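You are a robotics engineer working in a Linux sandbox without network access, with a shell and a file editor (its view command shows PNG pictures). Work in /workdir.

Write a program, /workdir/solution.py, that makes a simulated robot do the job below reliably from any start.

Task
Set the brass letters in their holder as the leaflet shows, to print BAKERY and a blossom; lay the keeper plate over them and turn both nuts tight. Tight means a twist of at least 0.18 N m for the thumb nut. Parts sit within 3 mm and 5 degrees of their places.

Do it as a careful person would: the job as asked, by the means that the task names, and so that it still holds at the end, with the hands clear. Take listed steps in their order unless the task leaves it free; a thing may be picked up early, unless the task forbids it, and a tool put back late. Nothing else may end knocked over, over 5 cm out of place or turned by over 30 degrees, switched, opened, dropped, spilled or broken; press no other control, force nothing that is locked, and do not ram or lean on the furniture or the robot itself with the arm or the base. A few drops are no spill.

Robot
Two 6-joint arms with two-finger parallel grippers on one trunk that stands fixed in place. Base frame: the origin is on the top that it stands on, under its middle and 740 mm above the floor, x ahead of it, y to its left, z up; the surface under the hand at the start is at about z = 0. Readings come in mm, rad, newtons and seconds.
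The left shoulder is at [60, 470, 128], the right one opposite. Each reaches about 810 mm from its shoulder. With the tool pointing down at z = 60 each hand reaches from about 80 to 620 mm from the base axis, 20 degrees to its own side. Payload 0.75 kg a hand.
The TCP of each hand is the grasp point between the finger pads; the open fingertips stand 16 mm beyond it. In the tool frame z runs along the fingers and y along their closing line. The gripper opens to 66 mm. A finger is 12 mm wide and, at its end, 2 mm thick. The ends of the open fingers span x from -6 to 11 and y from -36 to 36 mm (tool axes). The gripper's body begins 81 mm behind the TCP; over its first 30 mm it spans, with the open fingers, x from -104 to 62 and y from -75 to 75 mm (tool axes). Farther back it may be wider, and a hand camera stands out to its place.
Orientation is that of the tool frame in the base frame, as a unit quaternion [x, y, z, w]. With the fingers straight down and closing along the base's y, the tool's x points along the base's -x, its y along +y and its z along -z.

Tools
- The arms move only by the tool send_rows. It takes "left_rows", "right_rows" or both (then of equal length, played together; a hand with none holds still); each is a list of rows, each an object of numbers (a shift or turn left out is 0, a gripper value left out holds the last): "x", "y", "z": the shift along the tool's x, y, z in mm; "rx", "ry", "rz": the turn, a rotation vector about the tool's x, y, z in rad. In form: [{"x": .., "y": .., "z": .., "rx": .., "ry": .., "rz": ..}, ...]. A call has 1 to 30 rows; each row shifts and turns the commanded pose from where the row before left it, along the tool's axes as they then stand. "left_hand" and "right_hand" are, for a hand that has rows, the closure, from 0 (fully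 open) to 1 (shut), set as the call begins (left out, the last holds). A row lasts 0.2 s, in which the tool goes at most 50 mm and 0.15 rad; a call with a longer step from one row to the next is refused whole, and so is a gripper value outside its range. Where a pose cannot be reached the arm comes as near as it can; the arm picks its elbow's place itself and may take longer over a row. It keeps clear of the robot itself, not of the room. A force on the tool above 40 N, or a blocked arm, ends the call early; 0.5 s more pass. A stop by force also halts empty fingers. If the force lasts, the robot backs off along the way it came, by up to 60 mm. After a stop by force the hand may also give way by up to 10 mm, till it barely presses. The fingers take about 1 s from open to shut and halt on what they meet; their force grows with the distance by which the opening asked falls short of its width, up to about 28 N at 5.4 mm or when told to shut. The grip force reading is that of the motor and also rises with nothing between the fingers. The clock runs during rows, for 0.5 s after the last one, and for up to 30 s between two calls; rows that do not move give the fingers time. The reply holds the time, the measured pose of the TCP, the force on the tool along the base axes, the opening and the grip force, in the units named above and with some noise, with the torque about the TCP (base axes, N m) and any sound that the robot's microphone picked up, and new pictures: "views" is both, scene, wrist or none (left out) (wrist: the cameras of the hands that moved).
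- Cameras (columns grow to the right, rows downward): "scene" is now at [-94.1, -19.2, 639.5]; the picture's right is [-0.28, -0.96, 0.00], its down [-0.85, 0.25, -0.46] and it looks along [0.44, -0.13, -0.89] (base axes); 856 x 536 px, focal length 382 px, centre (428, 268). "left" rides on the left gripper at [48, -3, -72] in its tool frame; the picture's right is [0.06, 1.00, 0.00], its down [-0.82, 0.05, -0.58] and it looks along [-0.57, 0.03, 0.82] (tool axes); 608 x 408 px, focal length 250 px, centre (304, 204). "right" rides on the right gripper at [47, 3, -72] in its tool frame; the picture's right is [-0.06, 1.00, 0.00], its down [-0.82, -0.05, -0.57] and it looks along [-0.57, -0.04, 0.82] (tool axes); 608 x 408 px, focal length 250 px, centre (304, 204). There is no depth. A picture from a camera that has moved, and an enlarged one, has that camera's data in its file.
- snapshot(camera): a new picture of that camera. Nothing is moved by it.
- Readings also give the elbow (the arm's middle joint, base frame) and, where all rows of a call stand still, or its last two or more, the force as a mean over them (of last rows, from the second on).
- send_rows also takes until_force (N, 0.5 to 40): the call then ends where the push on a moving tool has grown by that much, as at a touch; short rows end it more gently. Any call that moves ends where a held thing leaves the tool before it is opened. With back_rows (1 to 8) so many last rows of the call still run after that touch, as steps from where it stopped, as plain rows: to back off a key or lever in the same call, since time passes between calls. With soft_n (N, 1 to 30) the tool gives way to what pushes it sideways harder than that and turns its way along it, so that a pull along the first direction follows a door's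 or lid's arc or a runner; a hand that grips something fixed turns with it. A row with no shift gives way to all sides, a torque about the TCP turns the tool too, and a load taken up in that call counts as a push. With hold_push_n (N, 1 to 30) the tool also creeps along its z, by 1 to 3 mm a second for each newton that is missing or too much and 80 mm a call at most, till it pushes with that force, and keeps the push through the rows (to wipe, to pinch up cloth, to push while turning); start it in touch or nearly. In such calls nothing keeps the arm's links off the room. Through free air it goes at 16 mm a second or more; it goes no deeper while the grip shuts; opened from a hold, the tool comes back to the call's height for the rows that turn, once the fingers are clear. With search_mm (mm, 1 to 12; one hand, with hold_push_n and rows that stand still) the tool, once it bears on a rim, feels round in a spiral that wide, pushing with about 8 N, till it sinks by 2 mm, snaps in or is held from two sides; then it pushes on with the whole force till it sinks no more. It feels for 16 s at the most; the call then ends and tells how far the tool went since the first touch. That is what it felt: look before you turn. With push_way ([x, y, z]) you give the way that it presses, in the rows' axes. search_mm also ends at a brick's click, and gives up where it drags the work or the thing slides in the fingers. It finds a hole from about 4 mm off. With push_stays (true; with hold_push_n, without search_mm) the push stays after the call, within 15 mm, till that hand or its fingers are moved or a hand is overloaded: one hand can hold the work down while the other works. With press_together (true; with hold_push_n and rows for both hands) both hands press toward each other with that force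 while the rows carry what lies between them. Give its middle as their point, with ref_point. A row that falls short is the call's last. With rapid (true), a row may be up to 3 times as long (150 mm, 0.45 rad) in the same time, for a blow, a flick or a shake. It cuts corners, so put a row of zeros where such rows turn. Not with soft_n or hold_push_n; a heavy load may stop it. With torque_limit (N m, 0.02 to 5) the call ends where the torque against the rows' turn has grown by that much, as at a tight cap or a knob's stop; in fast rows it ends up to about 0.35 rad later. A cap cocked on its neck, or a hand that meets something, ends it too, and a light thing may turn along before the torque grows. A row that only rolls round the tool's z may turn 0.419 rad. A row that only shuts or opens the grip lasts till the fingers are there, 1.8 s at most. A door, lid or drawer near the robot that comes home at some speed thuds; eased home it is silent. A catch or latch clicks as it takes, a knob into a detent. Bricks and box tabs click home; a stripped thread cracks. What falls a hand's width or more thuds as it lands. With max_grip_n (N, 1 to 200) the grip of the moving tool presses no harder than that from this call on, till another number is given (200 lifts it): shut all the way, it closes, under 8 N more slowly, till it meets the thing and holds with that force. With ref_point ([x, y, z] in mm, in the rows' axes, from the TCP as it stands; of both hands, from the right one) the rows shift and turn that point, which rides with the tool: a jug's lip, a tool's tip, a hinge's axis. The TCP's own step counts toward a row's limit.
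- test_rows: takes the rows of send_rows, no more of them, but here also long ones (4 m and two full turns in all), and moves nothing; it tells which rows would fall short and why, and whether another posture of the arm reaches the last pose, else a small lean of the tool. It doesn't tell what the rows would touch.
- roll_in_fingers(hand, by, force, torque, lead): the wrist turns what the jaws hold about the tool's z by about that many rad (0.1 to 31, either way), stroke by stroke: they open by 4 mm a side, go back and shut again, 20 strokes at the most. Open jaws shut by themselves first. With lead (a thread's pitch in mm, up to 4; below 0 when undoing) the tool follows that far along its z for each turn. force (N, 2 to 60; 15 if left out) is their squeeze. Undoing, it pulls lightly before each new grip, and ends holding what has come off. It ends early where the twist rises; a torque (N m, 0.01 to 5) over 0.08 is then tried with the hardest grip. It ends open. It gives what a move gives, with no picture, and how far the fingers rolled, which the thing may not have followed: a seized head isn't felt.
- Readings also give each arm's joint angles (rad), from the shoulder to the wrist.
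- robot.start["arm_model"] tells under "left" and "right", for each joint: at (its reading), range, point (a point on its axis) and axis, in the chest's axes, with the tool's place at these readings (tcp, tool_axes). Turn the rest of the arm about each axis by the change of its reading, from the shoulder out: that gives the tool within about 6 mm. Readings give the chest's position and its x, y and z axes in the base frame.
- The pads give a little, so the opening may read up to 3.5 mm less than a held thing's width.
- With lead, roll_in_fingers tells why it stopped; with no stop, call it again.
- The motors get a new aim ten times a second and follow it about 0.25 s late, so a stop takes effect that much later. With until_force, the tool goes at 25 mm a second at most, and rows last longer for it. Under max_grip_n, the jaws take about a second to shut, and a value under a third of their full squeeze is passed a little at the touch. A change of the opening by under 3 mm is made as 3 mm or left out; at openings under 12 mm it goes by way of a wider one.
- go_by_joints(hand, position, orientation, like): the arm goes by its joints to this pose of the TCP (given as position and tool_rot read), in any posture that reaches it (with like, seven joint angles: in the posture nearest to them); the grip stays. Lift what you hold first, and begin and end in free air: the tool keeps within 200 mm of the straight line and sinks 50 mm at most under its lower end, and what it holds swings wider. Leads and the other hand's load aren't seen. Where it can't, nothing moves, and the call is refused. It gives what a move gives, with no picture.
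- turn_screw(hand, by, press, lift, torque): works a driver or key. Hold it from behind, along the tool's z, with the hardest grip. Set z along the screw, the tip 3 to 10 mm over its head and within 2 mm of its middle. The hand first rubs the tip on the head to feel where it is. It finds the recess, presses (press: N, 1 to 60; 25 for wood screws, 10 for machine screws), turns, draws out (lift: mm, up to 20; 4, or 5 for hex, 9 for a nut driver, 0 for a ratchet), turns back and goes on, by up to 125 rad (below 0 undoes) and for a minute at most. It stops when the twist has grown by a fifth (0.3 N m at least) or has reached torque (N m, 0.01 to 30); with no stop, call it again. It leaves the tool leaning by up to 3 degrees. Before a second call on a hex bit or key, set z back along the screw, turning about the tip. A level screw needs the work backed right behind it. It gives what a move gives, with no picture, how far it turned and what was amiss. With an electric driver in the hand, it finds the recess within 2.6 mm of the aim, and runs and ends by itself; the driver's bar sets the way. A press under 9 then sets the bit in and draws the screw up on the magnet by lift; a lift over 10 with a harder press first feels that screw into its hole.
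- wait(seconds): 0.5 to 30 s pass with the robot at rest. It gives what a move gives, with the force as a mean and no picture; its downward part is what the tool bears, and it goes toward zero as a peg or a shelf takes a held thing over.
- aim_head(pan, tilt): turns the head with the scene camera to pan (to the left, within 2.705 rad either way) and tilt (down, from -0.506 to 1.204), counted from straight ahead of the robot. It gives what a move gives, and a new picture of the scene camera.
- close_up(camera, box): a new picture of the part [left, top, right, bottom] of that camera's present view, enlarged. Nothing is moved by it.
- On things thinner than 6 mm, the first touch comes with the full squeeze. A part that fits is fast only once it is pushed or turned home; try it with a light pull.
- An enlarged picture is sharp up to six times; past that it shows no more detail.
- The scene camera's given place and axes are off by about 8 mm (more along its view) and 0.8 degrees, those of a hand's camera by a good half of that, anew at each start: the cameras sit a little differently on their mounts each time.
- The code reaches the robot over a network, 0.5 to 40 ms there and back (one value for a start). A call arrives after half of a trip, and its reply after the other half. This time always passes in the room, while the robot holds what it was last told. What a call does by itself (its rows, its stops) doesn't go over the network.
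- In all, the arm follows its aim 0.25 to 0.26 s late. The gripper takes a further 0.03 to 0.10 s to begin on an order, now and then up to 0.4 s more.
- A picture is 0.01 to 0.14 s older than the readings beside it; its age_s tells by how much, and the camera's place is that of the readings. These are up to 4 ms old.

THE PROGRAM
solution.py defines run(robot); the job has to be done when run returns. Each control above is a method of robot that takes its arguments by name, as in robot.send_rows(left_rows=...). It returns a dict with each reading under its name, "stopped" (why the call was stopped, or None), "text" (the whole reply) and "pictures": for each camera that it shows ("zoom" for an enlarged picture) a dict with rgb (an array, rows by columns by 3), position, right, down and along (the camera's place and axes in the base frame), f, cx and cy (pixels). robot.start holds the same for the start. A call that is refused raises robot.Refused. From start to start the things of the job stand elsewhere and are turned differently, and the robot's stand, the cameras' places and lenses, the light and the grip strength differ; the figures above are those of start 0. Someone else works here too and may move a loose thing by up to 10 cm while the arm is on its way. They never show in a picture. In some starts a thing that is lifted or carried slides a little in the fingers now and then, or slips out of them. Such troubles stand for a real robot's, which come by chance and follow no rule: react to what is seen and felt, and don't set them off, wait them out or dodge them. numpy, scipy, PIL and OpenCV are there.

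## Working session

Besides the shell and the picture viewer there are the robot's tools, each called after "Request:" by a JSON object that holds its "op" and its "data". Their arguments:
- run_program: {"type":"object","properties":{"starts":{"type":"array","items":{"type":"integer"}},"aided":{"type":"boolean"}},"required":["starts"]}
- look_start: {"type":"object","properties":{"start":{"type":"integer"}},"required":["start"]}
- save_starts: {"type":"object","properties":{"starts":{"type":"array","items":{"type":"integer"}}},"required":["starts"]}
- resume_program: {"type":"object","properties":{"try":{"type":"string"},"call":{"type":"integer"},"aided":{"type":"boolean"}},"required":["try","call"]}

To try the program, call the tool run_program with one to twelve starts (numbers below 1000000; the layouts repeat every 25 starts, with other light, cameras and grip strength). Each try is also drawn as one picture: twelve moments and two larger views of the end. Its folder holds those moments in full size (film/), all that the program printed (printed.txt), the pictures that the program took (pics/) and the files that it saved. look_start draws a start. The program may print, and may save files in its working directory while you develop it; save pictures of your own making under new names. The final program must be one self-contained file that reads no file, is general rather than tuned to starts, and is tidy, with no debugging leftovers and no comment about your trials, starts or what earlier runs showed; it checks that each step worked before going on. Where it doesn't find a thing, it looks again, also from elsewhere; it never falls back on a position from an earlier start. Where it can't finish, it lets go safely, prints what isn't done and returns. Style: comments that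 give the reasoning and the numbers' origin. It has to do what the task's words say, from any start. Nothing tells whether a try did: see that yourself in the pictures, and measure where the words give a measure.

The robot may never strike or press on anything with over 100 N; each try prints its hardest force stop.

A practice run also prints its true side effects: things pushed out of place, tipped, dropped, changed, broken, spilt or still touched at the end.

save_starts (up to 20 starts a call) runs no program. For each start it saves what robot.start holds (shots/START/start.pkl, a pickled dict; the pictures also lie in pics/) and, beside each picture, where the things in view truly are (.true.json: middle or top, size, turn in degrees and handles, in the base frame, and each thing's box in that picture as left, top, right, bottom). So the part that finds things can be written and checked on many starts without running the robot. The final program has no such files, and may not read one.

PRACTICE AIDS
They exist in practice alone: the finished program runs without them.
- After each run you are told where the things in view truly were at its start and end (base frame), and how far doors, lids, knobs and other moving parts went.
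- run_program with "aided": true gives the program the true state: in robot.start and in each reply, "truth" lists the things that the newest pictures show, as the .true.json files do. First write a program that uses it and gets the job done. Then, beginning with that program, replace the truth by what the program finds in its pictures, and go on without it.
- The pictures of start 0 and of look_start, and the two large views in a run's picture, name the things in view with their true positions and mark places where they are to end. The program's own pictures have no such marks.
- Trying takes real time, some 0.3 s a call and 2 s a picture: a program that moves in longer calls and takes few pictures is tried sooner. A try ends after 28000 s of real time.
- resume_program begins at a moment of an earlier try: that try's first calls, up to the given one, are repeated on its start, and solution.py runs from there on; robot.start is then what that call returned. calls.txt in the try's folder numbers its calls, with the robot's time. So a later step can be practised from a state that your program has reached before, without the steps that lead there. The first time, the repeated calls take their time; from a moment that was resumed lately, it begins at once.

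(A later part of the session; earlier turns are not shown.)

Request:
{"op": "run_program", "data": {"starts": [198,199,200,201,202,203,204,205,206,207,208,209]}}

```text
start 198: the program ran to its end; ended at 1619 s after 944 calls; force stops 0; side effects: none; picture: runs/094_start198/film.png
truly, at the start (base frame, mm): letter b block middle [135.0, 202.0, 12.0], turned -130.0 degrees; letter a block middle [215.0, -425.0, 12.0], turned 4.0 degrees; letter k block middle [20.0, 272.0, 12.0], turned -117.0 degrees; letter e block middle [211.0, 304.0, 12.0], turned 141.0 degrees; letter r block middle [3.0, -109.0, 12.0], turned 171.0 degrees; letter y block middle [46.0, 180.0, 12.0], turned -167.0 degrees; blossom block middle [206.0, -280.0, 12.0], turned 131.0 degrees; keeper plate middle [225.0, 32.0, 17.0], turned -101.0 degrees; thumb nut middle [128.0, 140.0, 5.0], turned -20.0 degrees; thumb nut middle [257.0, -187.0, 5.0], turned 94.0 degrees; keeper rest middle [225.0, 32.0, 7.0], turned -101.0 degrees; leaflet middle [439.0, -118.0, 133.0], turned -80.0 degrees; type holder middle [110.0, -60.0, 20.0], turned -90.0 degrees; letter p block middle [20.0, 130.0, 12.0], turned -86.0 degrees
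truly, at the end (base frame, mm): letter b block middle [109.0, -121.0, 26.0], turned -90.0 degrees; letter a block middle [109.0, -102.0, 26.0], turned -90.0 degrees; letter k block middle [109.0, -81.0, 26.0], turned -90.0 degrees; letter e block middle [109.0, -62.0, 26.0], turned -90.0 degrees; letter r block middle [109.0, -43.0, 26.0], turned -90.0 degrees; letter y block middle [109.0, -24.0, 26.0], turned -90.0 degrees; blossom block middle [109.0, -4.0, 26.0], turned 90.0 degrees; keeper plate middle [110.0, -60.0, 24.0], turned -90.0 degrees; thumb nut middle [110.0, 42.0, 32.0], turned 8.0 degrees; thumb nut middle [109.0, -163.0, 32.0], turned 71.0 degrees; silver foil reel middle [490.0, -470.0, 30.0], turned 90.0 degrees; gold foil reel middle [510.0, -390.0, 50.0], turned 90.0 degrees; cake slice blank right side middle [168.0, 692.0, 1.0], turned to -0.0 degrees (shut 90.0, open 0.0); letter f block middle [30.0, -330.0, 12.0], turned -85.0 degrees; cake slice blank right ear middle [59.0, 660.0, 1.0], turned to -0.0 degrees (shut 107.0, open 0.0); brown slice lid middle [257.0, -759.0, 16.0], turned -170.0 degrees
truly, parts that move: cake slice blank right side turns from 90 (shut) to 0 (open) degrees: -0 at the start, -0 to -0 on the way, -0 at the end; cake slice blank right ear turns from 107 (shut) to 0 (open) degrees: -0 at the start, -0 to -0 on the way, -0 at the end
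Done.

start 199: the program ran to its end; ended at 1592 s after 892 calls; force stops 0; side effects: none; picture: runs/094_start199/film.png
truly, at the start (base frame, mm): letter b block middle [318.0, 43.0, 12.0], turned 79.0 degrees; letter a block middle [184.0, -332.0, 12.0], turned 35.0 degrees; letter k block middle [36.0, 259.0, 12.0], turned -133.0 degrees; letter e block middle [187.0, 96.0, 12.0], turned -23.0 degrees; letter r block middle [112.0, -338.0, 12.0], turned 38.0 degrees; letter y block middle [302.0, -91.0, 12.0], turned -35.0 degrees; blossom block middle [200.0, -402.0, 12.0], turned 37.0 degrees; keeper plate middle [203.0, -161.0, 17.0], turned -84.0 degrees; thumb nut middle [201.0, 281.0, 5.0], turned -24.0 degrees; thumb nut middle [-41.0, -163.0, 5.0], turned -3.0 degrees; leaflet middle [477.0, -51.0, 133.0], turned -90.0 degrees; keeper rest middle [203.0, -161.0, 7.0], turned -84.0 degrees; gold foil reel middle [510.0, -390.0, 50.0], turned 90.0 degrees; type holder middle [110.0, -60.0, 20.0], turned -90.0 degrees; silver foil reel middle [490.0, -470.0, 30.0], turned 90.0 degrees; letter p block middle [20.0, 130.0, 12.0], turned -86.0 degrees
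truly, at the end (base frame, mm): letter b block middle [109.0, -121.0, 26.0], turned -90.0 degrees; letter a block middle [109.0, -102.0, 26.0], turned -90.0 degrees; letter k block middle [109.0, -81.0, 26.0], turned -90.0 degrees; letter e block middle [109.0, -62.0, 26.0], turned -90.0 degrees; letter r block middle [109.0, -43.0, 26.0], turned -90.0 degrees; letter y block middle [109.0, -24.0, 26.0], turned -90.0 degrees; blossom block middle [109.0, -4.0, 26.0], turned 90.0 degrees; keeper plate middle [109.0, -61.0, 24.0], turned -90.0 degrees; thumb nut middle [109.0, 42.0, 32.0], turned 56.0 degrees; thumb nut middle [109.0, -163.0, 32.0], turned -32.0 degrees; silver foil reel middle [490.0, -470.0, 30.0], turned 90.0 degrees; gold foil reel middle [510.0, -390.0, 50.0], turned 90.0 degrees; cake slice blank right side middle [167.0, 693.0, 1.0], turned to -0.0 degrees (shut 90.0, open 0.0); letter f block middle [30.0, -330.0, 12.0], turned -85.0 degrees; cake slice blank right ear middle [59.0, 660.0, 1.0], turned to -0.0 degrees (shut 107.0, open 0.0); brown slice lid middle [257.0, -759.0, 16.0], turned -170.0 degrees
truly, parts that move: cake slice blank right side turns from 90 (shut) to 0 (open) degrees: -0 at the start, -0 to -0 on the way, -0 at the end; cake slice blank right ear turns from 107 (shut) to 0 (open) degrees: -0 at the start, -0 to -0 on the way, -0 at the end
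Trying again: the left arm stopped in row 4 (left hand): the held thing left the tool.
Trying again: the K is not where it was.
Trying again: the E sits badly in the fingers.
Trying again: the right arm stopped in row 1 (right hand): the held thing left the tool.
Done.

start 200: the program ran to its end; ended at 1173 s after 667 calls; force stops 0; side effects: none; picture: runs/094_start200/film.png
truly, at the start (base frame, mm): letter b block middle [324.0, 171.0, 12.0], turned 20.0 degrees; letter a block middle [-9.0, -131.0, 12.0], turned 118.0 degrees; letter k block middle [179.0, 214.0, 12.0], turned -90.0 degrees; letter e block middle [277.0, 20.0, 12.0], turned -103.0 degrees; letter r block middle [223.0, -477.0, 12.0], turned 126.0 degrees; letter y block middle [154.0, 119.0, 12.0], turned -99.0 degrees; blossom block middle [201.0, -341.0, 12.0], turned -2.0 degrees; keeper plate middle [255.0, -193.0, 17.0], turned -91.0 degrees; thumb nut middle [101.0, 333.0, 5.0], turned 2.0 degrees; thumb nut middle [288.0, -357.0, 5.0], turned 45.0 degrees; leaflet middle [478.0, -164.0, 133.0], turned -102.0 degrees; keeper rest middle [255.0, -193.0, 7.0], turned -91.0 degrees; type holder middle [160.0, -110.0, 20.0], turned -90.0 degrees; gold foil reel middle [560.0, -440.0, 50.0], turned 90.0 degrees; letter p block middle [70.0, 80.0, 12.0], turned -86.0 degrees; letter f block middle [80.0, -380.0, 12.0], turned -85.0 degrees
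truly, at the end (base frame, mm): letter b block middle [159.0, -171.0, 26.0], turned -90.0 degrees; letter a block middle [159.0, -152.0, 26.0], turned -90.0 degrees; letter k block middle [159.0, -131.0, 26.0], turned -90.0 degrees; letter e block middle [159.0, -112.0, 26.0], turned -90.0 degrees; letter r block middle [159.0, -93.0, 26.0], turned -90.0 degrees; letter y block middle [159.0, -74.0, 26.0], turned -90.0 degrees; blossom block middle [159.0, -53.0, 26.0], turned -90.0 degrees; keeper plate middle [159.0, -111.0, 24.0], turned -90.0 degrees; thumb nut middle [159.0, -8.0, 32.0], turned -152.0 degrees; thumb nut middle [159.0, -213.0, 32.0], turned -17.0 degrees; cake slice blank right side middle [218.0, 642.0, 1.0], turned to -0.0 degrees (shut 90.0, open 0.0); letter f block middle [80.0, -380.0, 12.0], turned -85.0 degrees; cake slice blank middle [208.0, 700.0, 1.0], turned -90.0 degrees; silver foil reel middle [540.0, -520.0, 30.0], turned 90.0 degrees; gold foil reel middle [560.0, -440.0, 50.0], turned 90.0 degrees; keeper rest middle [254.0, -193.0, 7.0], turned -91.0 degrees
truly, parts that move: cake slice blank right side turns from 90 (shut) to 0 (open) degrees: -0 at the start, -0 to -0 on the way, -0 at the end; cake slice blank right ear turns from 107 (shut) to 0 (open) degrees: -0 at the start, -0 to -0 on the way, -0 at the end
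Done.

start 201: the program ran to its end; ended at 1230 s after 694 calls; force stops 0; side effects: none; picture: runs/094_start201/film.png
truly, at the start (base frame, mm): letter b block middle [1.0, 225.0, 12.0], turned 58.0 degrees; letter a block middle [2.0, -267.0, 12.0], turned -73.0 degrees; letter k block middle [346.0, -64.0, 12.0], turned 157.0 degrees; letter e block middle [350.0, 97.0, 12.0], turned 94.0 degrees; letter r block middle [164.0, -327.0, 12.0], turned -45.0 degrees; letter y block middle [123.0, 190.0, 12.0], turned 86.0 degrees; blossom block middle [275.0, -309.0, 12.0], turned 35.0 degrees; keeper plate middle [274.0, -88.0, 17.0], turned -81.0 degrees; thumb nut middle [151.0, 353.0, 5.0], turned -163.0 degrees; thumb nut middle [71.0, -137.0, 5.0], turned -128.0 degrees; leaflet middle [508.0, -93.0, 133.0], turned -93.0 degrees; keeper rest middle [274.0, -88.0, 7.0], turned -81.0 degrees; type holder middle [160.0, -110.0, 20.0], turned -90.0 degrees; letter p block middle [70.0, 80.0, 12.0], turned -86.0 degrees; gold foil reel middle [560.0, -440.0, 50.0], turned 90.0 degrees; letter f block middle [80.0, -380.0, 12.0], turned -85.0 degrees
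truly, at the end (base frame, mm): letter b block middle [159.0, -171.0, 26.0], turned -90.0 degrees; letter a block middle [159.0, -152.0, 26.0], turned -90.0 degrees; letter k block middle [159.0, -131.0, 26.0], turned -90.0 degrees; letter e block middle [159.0, -112.0, 26.0], turned -90.0 degrees; letter r block middle [159.0, -93.0, 26.0], turned -90.0 degrees; letter y block middle [159.0, -74.0, 26.0], turned -90.0 degrees; blossom block middle [159.0, -54.0, 26.0], turned 90.0 degrees; keeper plate middle [159.0, -112.0, 24.0], turned -90.0 degrees; thumb nut middle [159.0, -8.0, 32.0], turned 12.0 degrees; thumb nut middle [159.0, -213.0, 32.0], turned -153.0 degrees; cake slice blank right side middle [218.0, 642.0, 1.0], turned to -0.0 degrees (shut 90.0, open 0.0); letter f block middle [80.0, -380.0, 12.0], turned -85.0 degrees; cake slice blank right ear middle [109.0, 610.0, 1.0], turned to -0.0 degrees (shut 107.0, open 0.0); cake slice blank middle [208.0, 700.0, 1.0], turned -90.0 degrees; silver foil reel middle [540.0, -520.0, 30.0], turned 90.0 degrees; gold foil reel middle [560.0, -440.0, 50.0], turned 90.0 degrees
truly, parts that move: cake slice blank right side turns from 90 (shut) to 0 (open) degrees: -0 at the start, -0 to -0 on the way, -0 at the end; cake slice blank right ear turns from 107 (shut) to 0 (open) degrees: -0 at the start, -0 to -0 on the way, -0 at the end
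Done.

start 202: the program ran to its end; ended at 1197 s after 680 calls; force stops 0; side effects: none; picture: runs/094_start202/film.png
truly, at the start (base frame, mm): letter b block middle [241.0, 126.0, 12.0], turned -2.0 degrees; letter a block middle [179.0, -396.0, 12.0], turned -142.0 degrees; letter k block middle [120.0, 334.0, 12.0], turned 33.0 degrees; letter e block middle [249.0, 241.0, 12.0], turned -108.0 degrees; letter r block middle [66.0, -225.0, 12.0], turned 12.0 degrees; letter y block middle [214.0, -103.0, 12.0], turned 172.0 degrees; blossom block middle [3.0, -160.0, 12.0], turned -106.0 degrees; keeper plate middle [274.0, -112.0, 17.0], turned -92.0 degrees; thumb nut middle [22.0, 83.0, 5.0], turned -46.0 degrees; thumb nut middle [112.0, -299.0, 5.0], turned -143.0 degrees; leaflet middle [441.0, -177.0, 133.0], turned -83.0 degrees; keeper rest middle [274.0, -112.0, 7.0], turned -92.0 degrees; type holder middle [160.0, -110.0, 20.0], turned -90.0 degrees; letter p block middle [70.0, 80.0, 12.0], turned -86.0 degrees; letter f block middle [80.0, -380.0, 12.0], turned -85.0 degrees; gold foil reel middle [560.0, -440.0, 50.0], turned 90.0 degrees
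truly, at the end (base frame, mm): letter b block middle [159.0, -171.0, 26.0], turned -90.0 degrees; letter a block middle [159.0, -152.0, 26.0], turned -90.0 degrees; letter k block middle [159.0, -131.0, 26.0], turned -90.0 degrees; letter e block middle [159.0, -112.0, 26.0], turned -90.0 degrees; letter r block middle [159.0, -93.0, 26.0], turned -90.0 degrees; letter y block middle [159.0, -73.0, 26.0], turned -90.0 degrees; blossom block middle [159.0, -54.0, 26.0], turned -90.0 degrees; keeper plate middle [158.0, -111.0, 24.0], turned -90.0 degrees; thumb nut middle [159.0, -8.0, 32.0], turned 85.0 degrees; thumb nut middle [159.0, -213.0, 32.0], turned -162.0 degrees; cake slice blank right side middle [217.0, 643.0, 1.0], turned to -0.0 degrees (shut 90.0, open 0.0); letter f block middle [80.0, -380.0, 12.0], turned -85.0 degrees; cake slice blank right ear middle [109.0, 610.0, 1.0], turned to -0.0 degrees (shut 107.0, open 0.0); cake slice blank middle [207.0, 700.0, 1.0], turned -90.0 degrees; silver foil reel middle [540.0, -520.0, 30.0], turned 90.0 degrees; gold foil reel middle [560.0, -440.0, 50.0], turned 90.0 degrees
truly, parts that move: cake slice blank right side turns from 90 (shut) to 0 (open) degrees: -0 at the start, -0 to -0 on the way, -0 at the end; cake slice blank right ear turns from 107 (shut) to 0 (open) degrees: -0 at the start, -0 to -0 on the way, -0 at the end
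Done.

start 203: the program ran to its end; ended at 1418 s after 937 calls; force stops 15, the hardest at 58 N; side effects: none; picture: runs/094_start203/film.png
truly, at the start (base frame, mm): letter b block middle [119.0, 116.0, 12.0], turned 108.0 degrees; letter a block middle [3.0, -226.0, 12.0], turned 71.0 degrees; letter k block middle [22.0, 157.0, 12.0], turned 42.0 degrees; letter e block middle [-11.0, 82.0, 12.0], turned -155.0 degrees; letter r block middle [327.0, -312.0, 12.0], turned -68.0 degrees; letter y block middle [172.0, 279.0, 12.0], turned -60.0 degrees; blossom block middle [29.0, -117.0, 12.0], turned -109.0 degrees; keeper plate middle [278.0, -21.0, 17.0], turned -74.0 degrees; thumb nut middle [241.0, 178.0, 5.0], turned -80.0 degrees; thumb nut middle [245.0, -207.0, 5.0], turned -68.0 degrees; leaflet middle [490.0, -179.0, 133.0], turned -84.0 degrees; keeper rest middle [278.0, -21.0, 7.0], turned -74.0 degrees; type holder middle [160.0, -110.0, 20.0], turned -90.0 degrees; letter p block middle [70.0, 80.0, 12.0], turned -86.0 degrees; gold foil reel middle [560.0, -440.0, 50.0], turned 90.0 degrees; letter f block middle [80.0, -380.0, 12.0], turned -85.0 degrees
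truly, at the end (base frame, mm): letter b block middle [159.0, -171.0, 26.0], turned -90.0 degrees; letter a block middle [159.0, -152.0, 26.0], turned -90.0 degrees; letter k block middle [159.0, -131.0, 26.0], turned -90.0 degrees; letter e block middle [159.0, -112.0, 26.0], turned -90.0 degrees; letter r block middle [159.0, -93.0, 26.0], turned -90.0 degrees; letter y block middle [159.0, -73.0, 26.0], turned -90.0 degrees; blossom block middle [159.0, -54.0, 26.0], turned 90.0 degrees; keeper plate middle [160.0, -110.0, 24.0], turned -90.0 degrees; thumb nut middle [159.0, -8.0, 32.0], turned 108.0 degrees; thumb nut middle [159.0, -213.0, 32.0], turned -90.0 degrees; cake slice blank right side middle [218.0, 642.0, 1.0], turned to -0.0 degrees (shut 90.0, open 0.0); letter f block middle [80.0, -380.0, 12.0], turned -85.0 degrees; cake slice blank right ear middle [109.0, 610.0, 1.0], turned to -0.0 degrees (shut 107.0, open 0.0); cake slice blank middle [208.0, 700.0, 1.0], turned -90.0 degrees; silver foil reel middle [540.0, -520.0, 30.0], turned 90.0 degrees; gold foil reel middle [560.0, -440.0, 50.0], turned 90.0 degrees
truly, parts that move: cake slice blank right side turns from 90 (shut) to 0 (open) degrees: -0 at the start, -0 to -0 on the way, -0 at the end; cake slice blank right ear turns from 107 (shut) to 0 (open) degrees: -0 at the start, -0 to -0 on the way, -0 at the end
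 are from after the stop) (hand on the robot's body).
Trying again: the left arm stopped in row 5 (left hand): the force on the tool passed its limit at 56 N (the readings are from after the stop) (hand on the robot's body).
Trying again: the left arm stopped in row 5 (left hand): the force on the tool passed its limit at 52 N (the readings are from after the stop) (hand on the robot's body).
Trying again: the left arm stopped in row 6 (left hand): the force on the tool passed its limit at 56 N (the readings are from after the stop) (hand on the robot's body).
Trying again: the left arm stopped in row 5 (left hand): the force on the tool passed its limit at 53 N (the readings are from after the stop) (hand on the robot's body).
Trying again: the left arm stopped in row 5 (left hand): the force on the tool passed its limit at 56 N (the readings are from after the stop) (hand on the robot's body).
Trying again: the left arm stopped in row 5 (left hand): the force on the tool passed its limit at 47 N (the readings are from after the stop) (hand on the robot's body).
Trying again: the left arm stopped in row 5 (left hand): the force on the tool passed its limit at 47 N (the readings are from after the stop) (hand on the robot's body).
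Trying again: the left arm stopped in row 5 (left hand): the force on the tool passed its limit at 58 N (the readings are from after the stop) (hand on the robot's body).
Trying again: the left arm stopped in row 6 (left hand): the force on the tool passed its limit at 51 N (the readings are from after the stop) (hand on the robot's body).
Trying again: the left arm stopped in row 6 (left hand): the force on the tool passed its limit at 46 N (the readings are from after the stop) (hand on the robot's body).
Trying again: the left arm stopped in row 6 (left hand): the force on the tool passed its limit at 49 N (the readings are from after the stop) (hand on the robot's body).
Trying again: the left arm stopped in row 6 (left hand): the force on the tool passed its limit at 48 N (the readings are from after the stop) (hand on the robot's body).
Trying again: the left arm stopped in row 6 (left hand): the force on the tool passed its limit at 48 N (the readings are from after the stop) (hand on the robot's body).
Trying again: the left arm stopped in row 6 (left hand): the force on the tool passed its limit at 51 N (the readings are from after the stop) (hand on the robot's body).
Trying again: the stud's tip is not in sight.
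Done.

start 204: the program ran to its end; ended at 1322 s after 779 calls; force stops 0; side effects: none; picture: runs/094_start204/film.png
truly, at the start (base frame, mm): letter b block middle [64.0, 183.0, 12.0], turned 141.0 degrees; letter a block middle [285.0, -376.0, 12.0], turned -165.0 degrees; letter k block middle [6.0, 84.0, 12.0], turned 52.0 degrees; letter e block middle [-66.0, 266.0, 12.0], turned 14.0 degrees; letter r block middle [208.0, -307.0, 12.0], turned 176.0 degrees; letter y block middle [232.0, 182.0, 12.0], turned 156.0 degrees; blossom block middle [46.0, -255.0, 12.0], turned -167.0 degrees; keeper plate middle [225.0, -60.0, 17.0], turned -90.0 degrees; thumb nut middle [187.0, 93.0, 5.0], turned -57.0 degrees; thumb nut middle [285.0, -46.0, 5.0], turned -77.0 degrees; gold foil reel middle [510.0, -390.0, 50.0], turned 90.0 degrees; leaflet middle [458.0, 750.0, 133.0], turned -90.0 degrees; silver foil reel middle [490.0, -470.0, 30.0], turned 90.0 degrees; leaflet middle [440.0, -61.0, 133.0], turned -96.0 degrees; letter f block middle [30.0, -330.0, 12.0], turned -85.0 degrees; keeper rest middle [225.0, -60.0, 7.0], turned -90.0 degrees
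truly, at the end (base frame, mm): letter b block middle [110.0, -121.0, 26.0], turned -90.0 degrees; letter a block middle [109.0, -101.0, 26.0], turned -90.0 degrees; letter k block middle [109.0, -81.0, 26.0], turned -90.0 degrees; letter e block middle [109.0, -61.0, 26.0], turned -90.0 degrees; letter r block middle [109.0, -43.0, 26.0], turned -90.0 degrees; letter y block middle [109.0, -23.0, 26.0], turned -90.0 degrees; blossom block middle [109.0, -3.0, 26.0], turned -90.0 degrees; keeper plate middle [110.0, -61.0, 24.0], turned -90.0 degrees; thumb nut middle [109.0, 42.0, 32.0], turned 72.0 degrees; thumb nut middle [109.0, -163.0, 32.0], turned -126.0 degrees; silver foil reel middle [490.0, -470.0, 30.0], turned 90.0 degrees; gold foil reel middle [510.0, -390.0, 50.0], turned 90.0 degrees; cake slice blank right side middle [167.0, 693.0, 1.0], turned to -0.0 degrees (shut 90.0, open 0.0); letter f block middle [30.0, -330.0, 12.0], turned -85.0 degrees; brown slice lid middle [257.0, -759.0, 16.0], turned -170.0 degrees; cake slice blank right ear middle [59.0, 660.0, 1.0], turned to -0.0 degrees (shut 107.0, open 0.0)
truly, parts that move: cake slice blank right side turns from 90 (shut) to 0 (open) degrees: -0 at the start, -0 to -0 on the way, -0 at the end; cake slice blank right ear turns from 107 (shut) to 0 (open) degrees: -0 at the start, -0 to -0 on the way, -0 at the end
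Trying again: the K is not where it was.
Done.

start 205: the program ran to its end; ended at 1904 s after 1091 calls; force stops 0; side effects: none; picture: runs/094_start205/film.png
truly, at the start (base frame, mm): letter b block middle [75.0, 175.0, 12.0], turned -163.0 degrees; letter a block middle [0.0, -235.0, 12.0], turned 19.0 degrees; letter k block middle [107.0, 62.0, 12.0], turned 84.0 degrees; letter e block middle [-27.0, 105.0, 12.0], turned -88.0 degrees; letter r block middle [193.0, -278.0, 12.0], turned 33.0 degrees; letter y block middle [172.0, 98.0, 12.0], turned 98.0 degrees; blossom block middle [188.0, -493.0, 12.0], turned -161.0 degrees; keeper plate middle [214.0, -118.0, 17.0], turned -86.0 degrees; thumb nut middle [96.0, 124.0, 5.0], turned 81.0 degrees; thumb nut middle [147.0, -338.0, 5.0], turned -3.0 degrees; leaflet middle [459.0, 700.0, 133.0], turned -90.0 degrees; gold foil reel middle [510.0, -440.0, 50.0], turned 90.0 degrees; silver foil reel middle [490.0, -520.0, 30.0], turned 90.0 degrees; letter f block middle [30.0, -380.0, 12.0], turned -85.0 degrees; keeper rest middle [214.0, -118.0, 7.0], turned -86.0 degrees; leaflet middle [414.0, -67.0, 133.0], turned -80.0 degrees
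truly, at the end (base frame, mm): letter b block middle [110.0, -171.0, 26.0], turned -90.0 degrees; letter a block middle [109.0, -152.0, 26.0], turned -90.0 degrees; letter k block middle [109.0, -131.0, 26.0], turned -90.0 degrees; letter e block middle [109.0, -112.0, 26.0], turned -90.0 degrees; letter r block middle [109.0, -93.0, 26.0], turned -90.0 degrees; letter y block middle [110.0, -73.0, 26.0], turned -90.0 degrees; blossom block middle [110.0, -54.0, 26.0], turned -90.0 degrees; keeper plate middle [110.0, -111.0, 24.0], turned -90.0 degrees; thumb nut middle [110.0, -8.0, 32.0], turned 138.0 degrees; thumb nut middle [109.0, -213.0, 32.0], turned -23.0 degrees; silver foil reel middle [490.0, -520.0, 30.0], turned 90.0 degrees; gold foil reel middle [510.0, -440.0, 50.0], turned 90.0 degrees; cake slice blank right side middle [168.0, 642.0, 1.0], turned to -0.0 degrees (shut 90.0, open 0.0); letter f block middle [30.0, -380.0, 12.0], turned -85.0 degrees; leaflet middle [459.0, 700.0, 133.0], turned -90.0 degrees; cake slice blank right ear middle [59.0, 610.0, 1.0], turned to -0.0 degrees (shut 107.0, open 0.0)
truly, parts that move: cake slice blank right side turns from 90 (shut) to 0 (open) degrees: -0 at the start, -0 to -0 on the way, -0 at the end; cake slice blank right ear turns from 107 (shut) to 0 (open) degrees: -0 at the start, -0 to -0 on the way, -0 at the end
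Trying again: the nut doesn't get tight.
Done.

start 206: the program ran to its end; ended at 1371 s after 796 calls; force stops 0; side effects: none; picture: runs/094_start206/film.png
truly, at the start (base frame, mm): letter b block middle [21.0, 147.0, 12.0], turned 145.0 degrees; letter a block middle [59.0, -72.0, 12.0], turned -52.0 degrees; letter k block middle [213.0, 218.0, 12.0], turned 68.0 degrees; letter e block middle [124.0, 173.0, 12.0], turned 76.0 degrees; letter r block middle [26.0, -319.0, 12.0], turned 119.0 degrees; letter y block middle [212.0, 141.0, 12.0], turned -152.0 degrees; blossom block middle [37.0, -198.0, 12.0], turned 68.0 degrees; keeper plate middle [312.0, -34.0, 17.0], turned -87.0 degrees; thumb nut middle [47.0, 247.0, 5.0], turned 72.0 degrees; thumb nut middle [275.0, -208.0, 5.0], turned -80.0 degrees; leaflet middle [500.0, -20.0, 133.0], turned -84.0 degrees; keeper rest middle [312.0, -34.0, 7.0], turned -87.0 degrees; type holder middle [160.0, -60.0, 20.0], turned -90.0 degrees; letter p block middle [70.0, 130.0, 12.0], turned -86.0 degrees; gold foil reel middle [560.0, -390.0, 50.0], turned 90.0 degrees; letter f block middle [80.0, -330.0, 12.0], turned -85.0 degrees
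truly, at the end (base frame, mm): letter b block middle [159.0, -121.0, 26.0], turned -90.0 degrees; letter a block middle [159.0, -102.0, 26.0], turned -90.0 degrees; letter k block middle [159.0, -81.0, 26.0], turned -90.0 degrees; letter e block middle [159.0, -62.0, 26.0], turned -90.0 degrees; letter r block middle [159.0, -43.0, 26.0], turned -90.0 degrees; letter y block middle [159.0, -23.0, 26.0], turned -90.0 degrees; blossom block middle [159.0, -3.0, 26.0], turned 91.0 degrees; keeper plate middle [158.0, -61.0, 24.0], turned -90.0 degrees; thumb nut middle [159.0, 42.0, 32.0], turned 173.0 degrees; thumb nut middle [159.0, -163.0, 32.0], turned -101.0 degrees; letter f block middle [80.0, -330.0, 12.0], turned -85.0 degrees; cake slice blank right side middle [217.0, 693.0, 1.0], turned to -0.0 degrees (shut 90.0, open 0.0); cake slice blank right ear middle [109.0, 660.0, 1.0], turned to -0.0 degrees (shut 107.0, open 0.0); silver foil reel middle [540.0, -470.0, 30.0], turned 90.0 degrees; gold foil reel middle [560.0, -390.0, 50.0], turned 90.0 degrees; brown slice lid middle [307.0, -759.0, 16.0], turned -170.0 degrees
truly, parts that move: cake slice blank right side turns from 90 (shut) to 0 (open) degrees: -0 at the start, -0 to -0 on the way, -0 at the end; cake slice blank right ear turns from 107 (shut) to 0 (open) degrees: -0 at the start, -0 to -0 on the way, -0 at the end
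Trying again: the B is not where it was.
Done.

start 207: the program ran to its end; ended at 1739 s after 1058 calls; force stops 0; side effects: none; picture: runs/094_start207/film.png
truly, at the start (base frame, mm): letter b block middle [284.0, 133.0, 12.0], turned 86.0 degrees; letter a block middle [358.0, -19.0, 12.0], turned 96.0 degrees; letter k block middle [177.0, 197.0, 12.0], turned 127.0 degrees; letter e block middle [11.0, 351.0, 12.0], turned -39.0 degrees; letter r block middle [163.0, -370.0, 12.0], turned 108.0 degrees; letter y block middle [83.0, 275.0, 12.0], turned 125.0 degrees; blossom block middle [298.0, -262.0, 12.0], turned -82.0 degrees; keeper plate middle [275.0, -94.0, 17.0], turned -85.0 degrees; thumb nut middle [58.0, 202.0, 5.0], turned -28.0 degrees; thumb nut middle [73.0, -54.0, 5.0], turned 20.0 degrees; keeper rest middle [275.0, -94.0, 7.0], turned -85.0 degrees; leaflet middle [497.0, -58.0, 133.0], turned -93.0 degrees; type holder middle [160.0, -60.0, 20.0], turned -90.0 degrees; letter p block middle [70.0, 130.0, 12.0], turned -86.0 degrees; letter f block middle [80.0, -330.0, 12.0], turned -85.0 degrees; gold foil reel middle [560.0, -390.0, 50.0], turned 90.0 degrees
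truly, at the end (base frame, mm): letter b block middle [159.0, -121.0, 26.0], turned -90.0 degrees; letter a block middle [159.0, -102.0, 26.0], turned -90.0 degrees; letter k block middle [159.0, -81.0, 26.0], turned -90.0 degrees; letter e block middle [159.0, -62.0, 26.0], turned -90.0 degrees; letter r block middle [159.0, -43.0, 26.0], turned -90.0 degrees; letter y block middle [159.0, -23.0, 26.0], turned -90.0 degrees; blossom block middle [159.0, -4.0, 26.0], turned -90.0 degrees; keeper plate middle [158.0, -61.0, 24.0], turned -90.0 degrees; thumb nut middle [159.0, 42.0, 32.0], turned 28.0 degrees; thumb nut middle [159.0, -163.0, 32.0], turned 179.0 degrees; letter f block middle [80.0, -330.0, 12.0], turned -85.0 degrees; cake slice blank right side middle [217.0, 693.0, 1.0], turned to -0.0 degrees (shut 90.0, open 0.0); silver foil reel middle [540.0, -470.0, 30.0], turned 90.0 degrees; cake slice blank right ear middle [109.0, 660.0, 1.0], turned to -0.0 degrees (shut 107.0, open 0.0); gold foil reel middle [560.0, -390.0, 50.0], turned 90.0 degrees; brown slice lid middle [307.0, -759.0, 16.0], turned -170.0 degrees
truly, parts that move: cake slice blank right side turns from 90 (shut) to 0 (open) degrees: -0 at the start, -0 to -0 on the way, -0 at the end; cake slice blank right ear turns from 107 (shut) to 0 (open) degrees: -0 at the start, -0 to -0 on the way, -0 at the end
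Trying again: the left arm stopped in row 4 (left hand): the held thing left the tool.
Trying again: the right arm stopped in row 12 (right hand): the held thing left the tool.
Trying again: the nut didn't catch its thread.
Trying again: the right arm stopped in row 5 (right hand): the held thing left the tool.
Done.

start 208: the program ran to its end; ended at 1380 s after 801 calls; force stops 0; side effects: none; picture: runs/094_start208/film.png
truly, at the start (base frame, mm): letter b block middle [6.0, 199.0, 12.0], turned -26.0 degrees; letter a block middle [-27.0, -233.0, 12.0], turned 0.0 degrees; letter k block middle [251.0, 42.0, 12.0], turned 180.0 degrees; letter e block middle [227.0, 244.0, 12.0], turned -10.0 degrees; letter r block middle [170.0, -297.0, 12.0], turned 51.0 degrees; letter y block middle [242.0, 169.0, 12.0], turned 131.0 degrees; blossom block middle [78.0, -256.0, 12.0], turned 145.0 degrees; keeper plate middle [227.0, -110.0, 17.0], turned -75.0 degrees; thumb nut middle [136.0, 148.0, 5.0], turned 50.0 degrees; thumb nut middle [234.0, -320.0, 5.0], turned 157.0 degrees; leaflet middle [437.0, -57.0, 133.0], turned -83.0 degrees; gold foil reel middle [510.0, -390.0, 50.0], turned 90.0 degrees; keeper rest middle [227.0, -110.0, 7.0], turned -75.0 degrees; silver foil reel middle [490.0, -470.0, 30.0], turned 90.0 degrees; type holder middle [110.0, -60.0, 20.0], turned -90.0 degrees; letter p block middle [20.0, 130.0, 12.0], turned -86.0 degrees
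truly, at the end (base frame, mm): letter b block middle [109.0, -121.0, 26.0], turned -90.0 degrees; letter a block middle [109.0, -102.0, 26.0], turned -90.0 degrees; letter k block middle [109.0, -81.0, 26.0], turned -90.0 degrees; letter e block middle [109.0, -62.0, 26.0], turned -90.0 degrees; letter r block middle [109.0, -43.0, 26.0], turned -90.0 degrees; letter y block middle [109.0, -23.0, 26.0], turned -90.0 degrees; blossom block middle [109.0, -4.0, 26.0], turned 90.0 degrees; keeper plate middle [109.0, -61.0, 24.0], turned -90.0 degrees; thumb nut middle [109.0, 42.0, 32.0], turned 153.0 degrees; thumb nut middle [109.0, -163.0, 32.0], turned 141.0 degrees; silver foil reel middle [490.0, -470.0, 30.0], turned 90.0 degrees; gold foil reel middle [510.0, -390.0, 50.0], turned 90.0 degrees; cake slice blank right side middle [167.0, 693.0, 1.0], turned to -0.0 degrees (shut 90.0, open 0.0); letter f block middle [30.0, -330.0, 12.0], turned -85.0 degrees; brown slice lid middle [257.0, -759.0, 16.0], turned -170.0 degrees; cake slice blank right ear middle [59.0, 660.0, 1.0], turned to -0.0 degrees (shut 107.0, open 0.0)
truly, parts that move: cake slice blank right side turns from 90 (shut) to 0 (open) degrees: -0 at the start, -0 to -0 on the way, -0 at the end; cake slice blank right ear turns from 107 (shut) to 0 (open) degrees: -0 at the start, -0 to -0 on the way, -0 at the end
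Trying again: the right arm stopped in row 4 (right hand): the held thing left the tool.
Trying again: the left arm stopped in row 4 (left hand): the held thing left the tool.
Trying again: the R is not where it was.
Trying again: the left arm stopped in row 8 (left hand): the held thing left the tool.
Done.

start 209: the program ran to its end; ended at 1241 s after 697 calls; force stops 0; side effects: none; picture: runs/094_start209/film.png
truly, at the start (base frame, mm): letter b block middle [132.0, 169.0, 12.0], turned 21.0 degrees; letter a block middle [347.0, -191.0, 12.0], turned 24.0 degrees; letter k block middle [247.0, 198.0, 12.0], turned 121.0 degrees; letter e block middle [190.0, 120.0, 12.0], turned -167.0 degrees; letter r block middle [118.0, -284.0, 12.0], turned 173.0 degrees; letter y block middle [35.0, 222.0, 12.0], turned -95.0 degrees; blossom block middle [142.0, -241.0, 12.0], turned 80.0 degrees; keeper plate middle [264.0, -96.0, 17.0], turned -85.0 degrees; thumb nut middle [289.0, 97.0, 5.0], turned -28.0 degrees; thumb nut middle [302.0, -424.0, 5.0], turned -38.0 degrees; leaflet middle [523.0, -24.0, 133.0], turned -91.0 degrees; keeper rest middle [264.0, -96.0, 7.0], turned -85.0 degrees; type holder middle [160.0, -60.0, 20.0], turned -90.0 degrees; gold foil reel middle [560.0, -390.0, 50.0], turned 90.0 degrees; letter p block middle [70.0, 130.0, 12.0], turned -86.0 degrees; letter f block middle [80.0, -330.0, 12.0], turned -85.0 degrees
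truly, at the end (base frame, mm): letter b block middle [159.0, -121.0, 26.0], turned -90.0 degrees; letter a block middle [159.0, -102.0, 26.0], turned -90.0 degrees; letter k block middle [159.0, -81.0, 26.0], turned -90.0 degrees; letter e block middle [159.0, -62.0, 26.0], turned -90.0 degrees; letter r block middle [159.0, -43.0, 26.0], turned -90.0 degrees; letter y block middle [159.0, -23.0, 26.0], turned -90.0 degrees; blossom block middle [159.0, -4.0, 26.0], turned 90.0 degrees; keeper plate middle [159.0, -61.0, 24.0], turned -90.0 degrees; thumb nut middle [159.0, 42.0, 32.0], turned 45.0 degrees; thumb nut middle [159.0, -163.0, 32.0], turned -61.0 degrees; letter f block middle [80.0, -330.0, 12.0], turned -85.0 degrees; cake slice blank right side middle [217.0, 693.0, 1.0], turned to -0.0 degrees (shut 90.0, open 0.0); cake slice blank right ear middle [109.0, 660.0, 1.0], turned to -0.0 degrees (shut 107.0, open 0.0); silver foil reel middle [540.0, -470.0, 30.0], turned 90.0 degrees; gold foil reel middle [560.0, -390.0, 50.0], turned 90.0 degrees; brown slice lid middle [307.0, -759.0, 16.0], turned -170.0 degrees
truly, parts that move: cake slice blank right side turns from 90 (shut) to 0 (open) degrees: -0 at the start, -0 to -0 on the way, -0 at the end; cake slice blank right ear turns from 107 (shut) to 0 (open) degrees: -0 at the start, -0 to -0 on the way, -0 at the end
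Done.
```

```bash
cd /workdir && ls runs/094_start203 runs/094_start203/film; cut -c1-200 runs/094_start203/printed.txt | head -5; wc -l runs/094_start203/calls.txt; head -5 runs/094_start203/calls.txt | cut -c1-250; grep -n -i "stop" runs/094_start203/calls.txt | cut -c1-220 | head -30
```

```text
runs/094_start203:
calls.txt
film
film.png
pics
printed.txt
solution.py

runs/094_start203/film:
00_0s.png
01_75s.png
02_131s.png
03_235s.png
04_389s.png
05_574s.png
06_661s.png
07_812s.png
08_1049s.png
09_1222s.png
10_1360s.png
11_1418s.png
Trying again: the K is not where it was.
Trying again: the left arm stopped in row 4 (left hand): the held thing left the tool.
Trying again: the left arm stopped in row 17 (left hand): the force on the tool passed its limit at 47 N (the readings are from after the stop) (hand on the robot's body).
Trying again: the left arm stopped in row 5 (left hand): the force on the tool passed its limit at 56 N (the readings are from after the stop) (hand on the robot's body).
Trying again: the left arm stopped in row 5 (left hand): the force on the tool passed its limit at 52 N (the readings are from after the stop) (hand on the robot's body).
937 runs/094_start203/calls.txt
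1 0.0 s snapshot
2 0.1 s snapshot
3 5.0 s send_rows
4 6.7 s send_rows
5 6.8 s close_up
```

View /workdir/runs/094_start203/film.png

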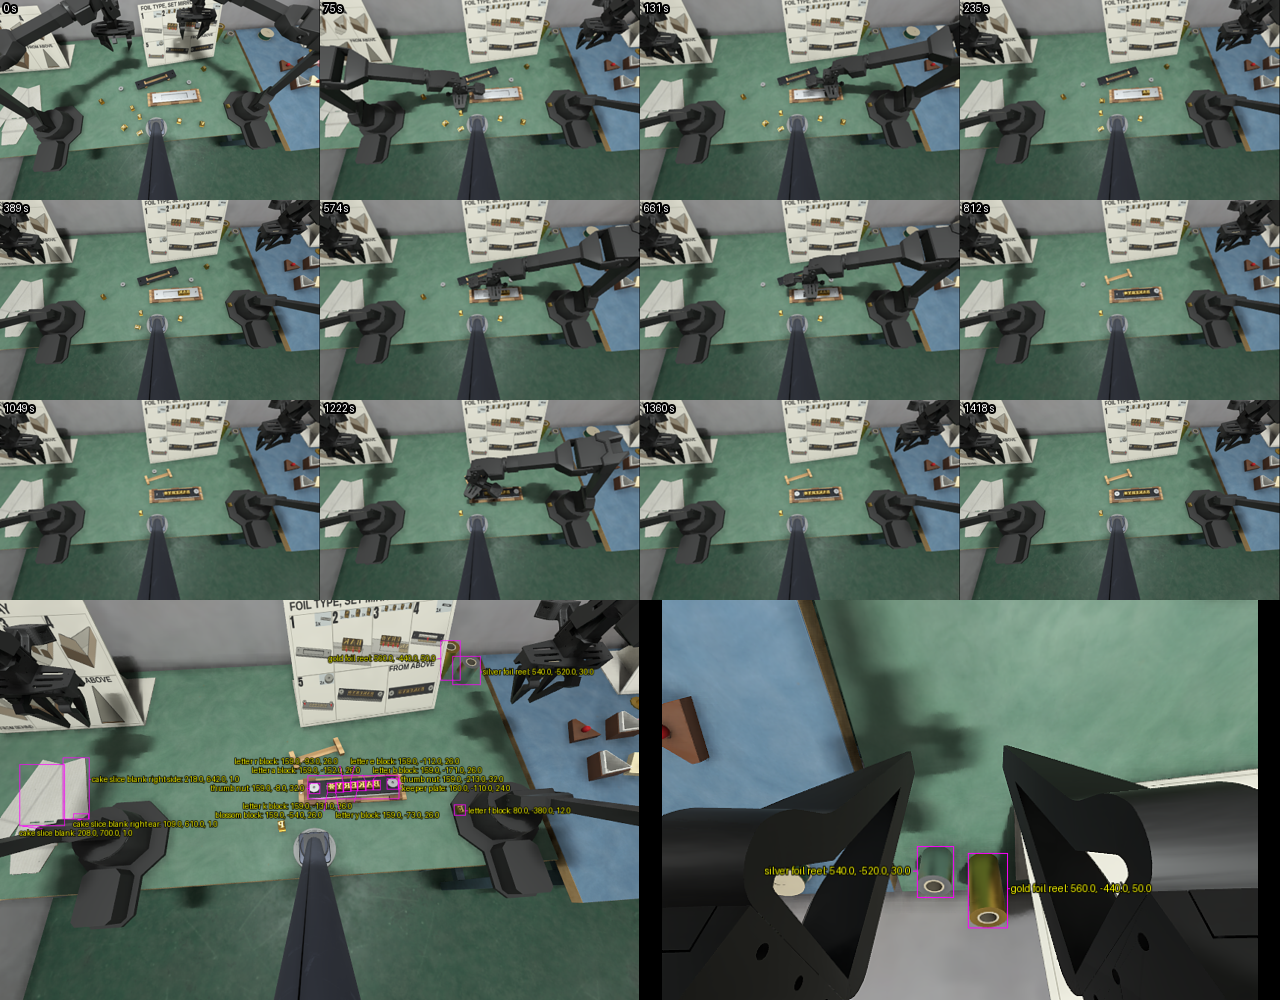

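```bash
cd /workdir && grep -n aim_head runs/094_start203/calls.txt | cut -d: -f2 | tr '\n' ';'; echo; cat dev/debug.py | head -120; cut -c1-170 runs/094_start203/printed.txt
```

```text
11 32.8 s aim_head;51 87.8 s aim_head;85 139.9 s aim_head;113 188.9 s aim_head;143 238.2 s aim_head;155 261.8 s aim_head;185 306.1 s aim_head;213 349.4 s aim_head;234 389.4 s aim_head;425 492.9 s aim_head;455 542.9 s aim_head;481 585.3 s aim_head;509 627.5 s aim_head;541 675.9 s aim_head;569 727.8 s aim_head;601 770.7 s aim_head;634 813.1 s aim_head;707 995.9 s aim_head;737 1049.6 s aim_head;777 1106.1 s aim_head;818 1158.5 s aim_head;907 1361.2 s aim_head;935 1415.6 s aim_head;


# ===== dev-only instrumentation =====
import sys, time, traceback, pickle
np.set_printoptions(precision=1, suppress=True, linewidth=220)
_LOG = open("log.txt", "w"); _J = {}; _RAW = True; _N = [0, 0]
def log(*a):
    j = _J.get("j"); print(f"[{_N[1]} t{j.link.readings['t']:.0f}]" if j else "", *a, file=_LOG); _LOG.flush()
def fmt(T): return f"{T[:3,3]} r{np.degrees(rotvec(T))}"
def ypr(T): return f"{T[:3,3]} h{np.degrees(heading(T)):.1f} tilt{np.degrees(np.cross(UP,T[:3,2]))[:2]}"
_fit = fit
def fit(view, edges, T, spread, slack, hidden=None, prior=None):
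    R, q = _fit(view, edges, T, spread, slack, hidden, prior)
    who = sys._getframe(1).f_code.co_name
    if who not in ("<genexpr>", "calibrate", "identify", "inspect_holder", "find_keeper"):
        _N[0] += 1
        k = 2; im = cv2.resize(view.rgb[..., ::-1], None, fx=k, fy=k, interpolation=cv2.INTER_CUBIC)
        c = crossings(view, edges, R, 2, hidden)
        if c is not None:
            for (u, v), ok in zip(c[1], (c[4] * (np.abs(c[3]) < 1.3)).max(1) > 0.25):
                cv2.circle(im, (int((u + .5) * k), int((v + .5) * k)), 1, (255, 0, 0) if ok else (0, 0, 255), -1)
        cv2.putText(im, f"{_N[0]} {who} q{q:.2f}", (5, 25), 0, 0.9, (255, 255, 255), 2)
        cv2.imwrite(f"f{_N[0]:03d}.jpg", im, [1, 80])
        pickle.dump((dict(rgb=cv2.imencode(".png", view.rgb)[1], position=view.T[:3, 3], right=view.T[:3, 0], down=view.T[:3, 1], along=view.T[:3, 2], f=view.f, cx=view.centre[0] + .5, cy=view.centre[1] + .5), edges.astype(np.float32), T, spread, slack, None if hidden is None else cv2.imencode(".png", hidden)[1], who), open(f"f{_N[0]:03d}.pkl", "wb")) if _RAW else None
        log(f"  fit{_N[0]} {who} q{q:.2f} d {fmt(inv(T) @ R)}")
    return R, q
_best_fit = best_fit
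def best_fit(view, edges, guesses, *a, **k):
    if sys._getframe(1).f_code.co_name != "sight_holder": return _best_fit(view, edges, guesses, *a, **k)
    def sight_holder(T): return fit(view, edges, T, *a, **k)
    return sight_holder(max(guesses, key=lambda T: _fit(view, edges, T, *a, **k)[1]) if len(guesses) > 1 else guesses[0])
_search = search
def search(view, mark, T, reach, scale, angles):
    R, s = _search(view, mark, T, reach, scale, angles)
    who = sys._getframe(1).f_code.co_name
    if who not in ("<listcomp>", "identify", "calibrate", "inspect_holder", "find_keeper"): log(f"  search {who} s{s:.2f} d {fmt(inv(T) @ R)}")
    return R, s
def _wrap(cls, name, after=None, before=None):
    f = getattr(cls, name)
    def g(self, *a, **k):
        if before: before(self, *a, **k)
        r = f(self, *a, **k)
        if after: after(self, r, *a, **k)
        return r
    setattr(cls, name, g)
def _count(s, r, name, **k):
    _N[1] += 1
    if name not in ("test_rows", "close_up", "aim_head", "send_rows", "snapshot", "wait") or r.get("stopped") or "sound" in r["text"] or "heard" in r["text"] or "out of reach" in r["text"] or k.keys() & {"search_mm", "hold_push_n"}:
        log("  reply", name, {a: b for a, b in k.items() if "rows" not in a}, "|", " ".join(l for l in r["text"].split("\n") if not l.startswith(("left_", "right_", "chest", "head", "t:")))[:500])
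_wrap(Link, "call", _count)
def _F(s): return np.array(s.link.readings[s.side + "_ft_force"])
_wrap(Arm, "settle", lambda s, r, T: log(f" settle {s.side} {T[:3,3]} err {(s.tool-T)[:3,3]} r{np.degrees(rotvec(s.tool@inv(T)))} lead {s.lead[:3]} F{_F(s)}"))
_wrap(Arm, "move", lambda s, r, p, *a: log(f" move {s.side} {p[-1][:3,3]} err {(s.tool-p[-1])[:3,3]} r{np.degrees(rotvec(s.tool@inv(p[-1])))} F{_F(s)}"))
_wrap(Arm, "set_opening", lambda s, r, w: log(f" opening {w:.1f} -> {s.opening} f{s.link.readings[s.side+'_finger_force']}"))
_wrap(Arm, "calibrate", lambda s, r: log(f"calibrate {s.side} {s.calibrated} {s.mount[:3,3]}"))
_wrap(Arm, "level", lambda s, r, T, *a: log(f"  level {ypr(r)} bias {np.degrees(rotvec(s.bias))}" + (f" load {fmt(inv(r)@s.tool@s.grip)}" if s.load else "")))
_wrap(Job, "check_grip", lambda s, r, arm, *a, **k: log(f"  grip {fmt(DOWN@arm.grip)} w{arm.opening}"))
_wrap(Job, "pick", before=lambda s, arm, part, T, hold: log(f"PICK {arm.side} {part.name} {ypr(T)} hold {fmt(hold@DOWN)}"))
_wrap(Job, "put_down", before=lambda s, arm, T, *a: log(f"PUT {arm.side} {'source' if T is None else ypr(T)}"))
_wrap(Arm, "roll", lambda s, r, a, st, t=None, about=0: log(f"NUT tw{t or 0:.2f}{'+' if r else '-'}" if about else f"  roll {a:.2f} {r} {s.tool[:3,3]} M{np.array(s.link.readings[s.side+'_torque'])*100}"))
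_wrap(Arm, "reaches", lambda s, r, g, l, p: None if r else log(f"  noreach {s.side} {ypr(g@DOWN)} {p} {s.link.readings['text'][-110:]}"))
_wrap(Job, "observe", lambda s, r, arm, h, first=False, down=False: log(f"DOWN {(inv(r)@arm.tool@arm.grip)[:3,3] - slot(s.scene.seated, arm.load)[:3,3]}") if down and arm.load is not KEEPER and (inv(r)@arm.tool@arm.grip)[2,3] < 2 else log(f"DOWN {np.r_[(inv(r)@arm.tool@arm.grip)[:3,3], np.degrees(rotvec(inv(r)@arm.tool@arm.grip))]}") if arm.load is KEEPER and (inv(r)@arm.tool@arm.grip)[2,3] < 15.5 else None)

def _sv(s, r, *a):
    log(f"SURVEY holder {ypr(s.holder)} keeper {None if s.keeper is None else ypr(s.keeper)} cov {s.covered} nuts {[(inv(s.holder)@T)[:3,3] for T in s.nuts.values()]} leaflet {ypr(s.leaflet)}")
    log("   seated", " ".join(f"{p.name[:2]}:{T[0,3]-slot(s.seated[:i],p)[0,3]:.2f},{T[1,3]:.1f},{np.degrees(heading(T)):.1f}" for i, (p, T) in enumerate(s.seated)))
    log("   loose", " ".join(f"{t.part.name[:3] if t.part else '?'}:{t.T[0,3]:.0f},{t.T[1,3]:.0f},{np.degrees(heading(t.T)):.0f}" for t in s.loose))
_wrap(Scene, "survey", _sv)
_tinit = Trouble.__init__
def _ti(s, *a): log("TROUBLE", *a); _tinit(s, *a)
Trouble.__init__ = _ti
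def run(robot):
    j = _J["j"] = Job(robot); t0 = time.process_time()
    try: j.run()
    except SystemExit: pass
    except Exception: traceback.print_exc(file=sys.stdout); traceback.print_exc(file=_LOG)
    log("END cpu", time.process_time() - t0)
_wrap(Job, "catches", lambda s, r, arm, tip: log(f"NUT catch {r}"))
_wrap(Arm, "command", lambda s, r, aims, *a, **k: log(f"  pull {s.tool[:3,3]} F{_F(s)}") if sys._getframe(2).f_code.co_name == "stays" else None)
_wrap(Scene, "seek", lambda s, r, w: log(f"NUT seek {w.name} {r and ypr(r.T)}"))
_wrap(Scene, "find_fallen", lambda s, r, w: log(f"NUT seek fallen {w.name} " + (f"{r.part.name} tipped {r.part.tipped:.2f} {ypr(r.T)}" if r else "none")))
_wrap(Job, "sight_stud", lambda s, r, arm, h, x: log(f"NUT tip {r[:3,3]}"))
Trying again: the K is not where it was.
Trying again: the left arm stopped in row 4 (left hand): the held thing left the tool.
Trying again: the left arm stopped in row 17 (left hand): the force on the tool passed its limit at 47 N (the readings are from after the stop) (hand on the robot's body)
Trying again: the left arm stopped in row 5 (left hand): the force on the tool passed its limit at 56 N (the readings are from after the stop) (hand on the robot's body).
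Trying again: the left arm stopped in row 5 (left hand): the force on the tool passed its limit at 52 N (the readings are from after the stop) (hand on the robot's body).
Trying again: the left arm stopped in row 6 (left hand): the force on the tool passed its limit at 56 N (the readings are from after the stop) (hand on the robot's body).
Trying again: the left arm stopped in row 5 (left hand): the force on the tool passed its limit at 53 N (the readings are from after the stop) (hand on the robot's body).
Trying again: the left arm stopped in row 5 (left hand): the force on the tool passed its limit at 56 N (the readings are from after the stop) (hand on the robot's body).
Trying again: the left arm stopped in row 5 (left hand): the force on the tool passed its limit at 47 N (the readings are from after the stop) (hand on the robot's body).
Trying again: the left arm stopped in row 5 (left hand): the force on the tool passed its limit at 47 N (the readings are from after the stop) (hand on the robot's body).
Trying again: the left arm stopped in row 5 (left hand): the force on the tool passed its limit at 58 N (the readings are from after the stop) (hand on the robot's body).
Trying again: the left arm stopped in row 6 (left hand): the force on the tool passed its limit at 51 N (the readings are from after the stop) (hand on the robot's body).
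Trying again: the left arm stopped in row 6 (left hand): the force on the tool passed its limit at 46 N (the readings are from after the stop) (hand on the robot's body).
Trying again: the left arm stopped in row 6 (left hand): the force on the tool passed its limit at 49 N (the readings are from after the stop) (hand on the robot's body).
Trying again: the left arm stopped in row 6 (left hand): the force on the tool passed its limit at 48 N (the readings are from after the stop) (hand on the robot's body).
Trying again: the left arm stopped in row 6 (left hand): the force on the tool passed its limit at 48 N (the readings are from after the stop) (hand on the robot's body).
Trying again: the left arm stopped in row 6 (left hand): the force on the tool passed its limit at 51 N (the readings are from after the stop) (hand on the robot's body).
Trying again: the stud's tip is not in sight.
Done.
```

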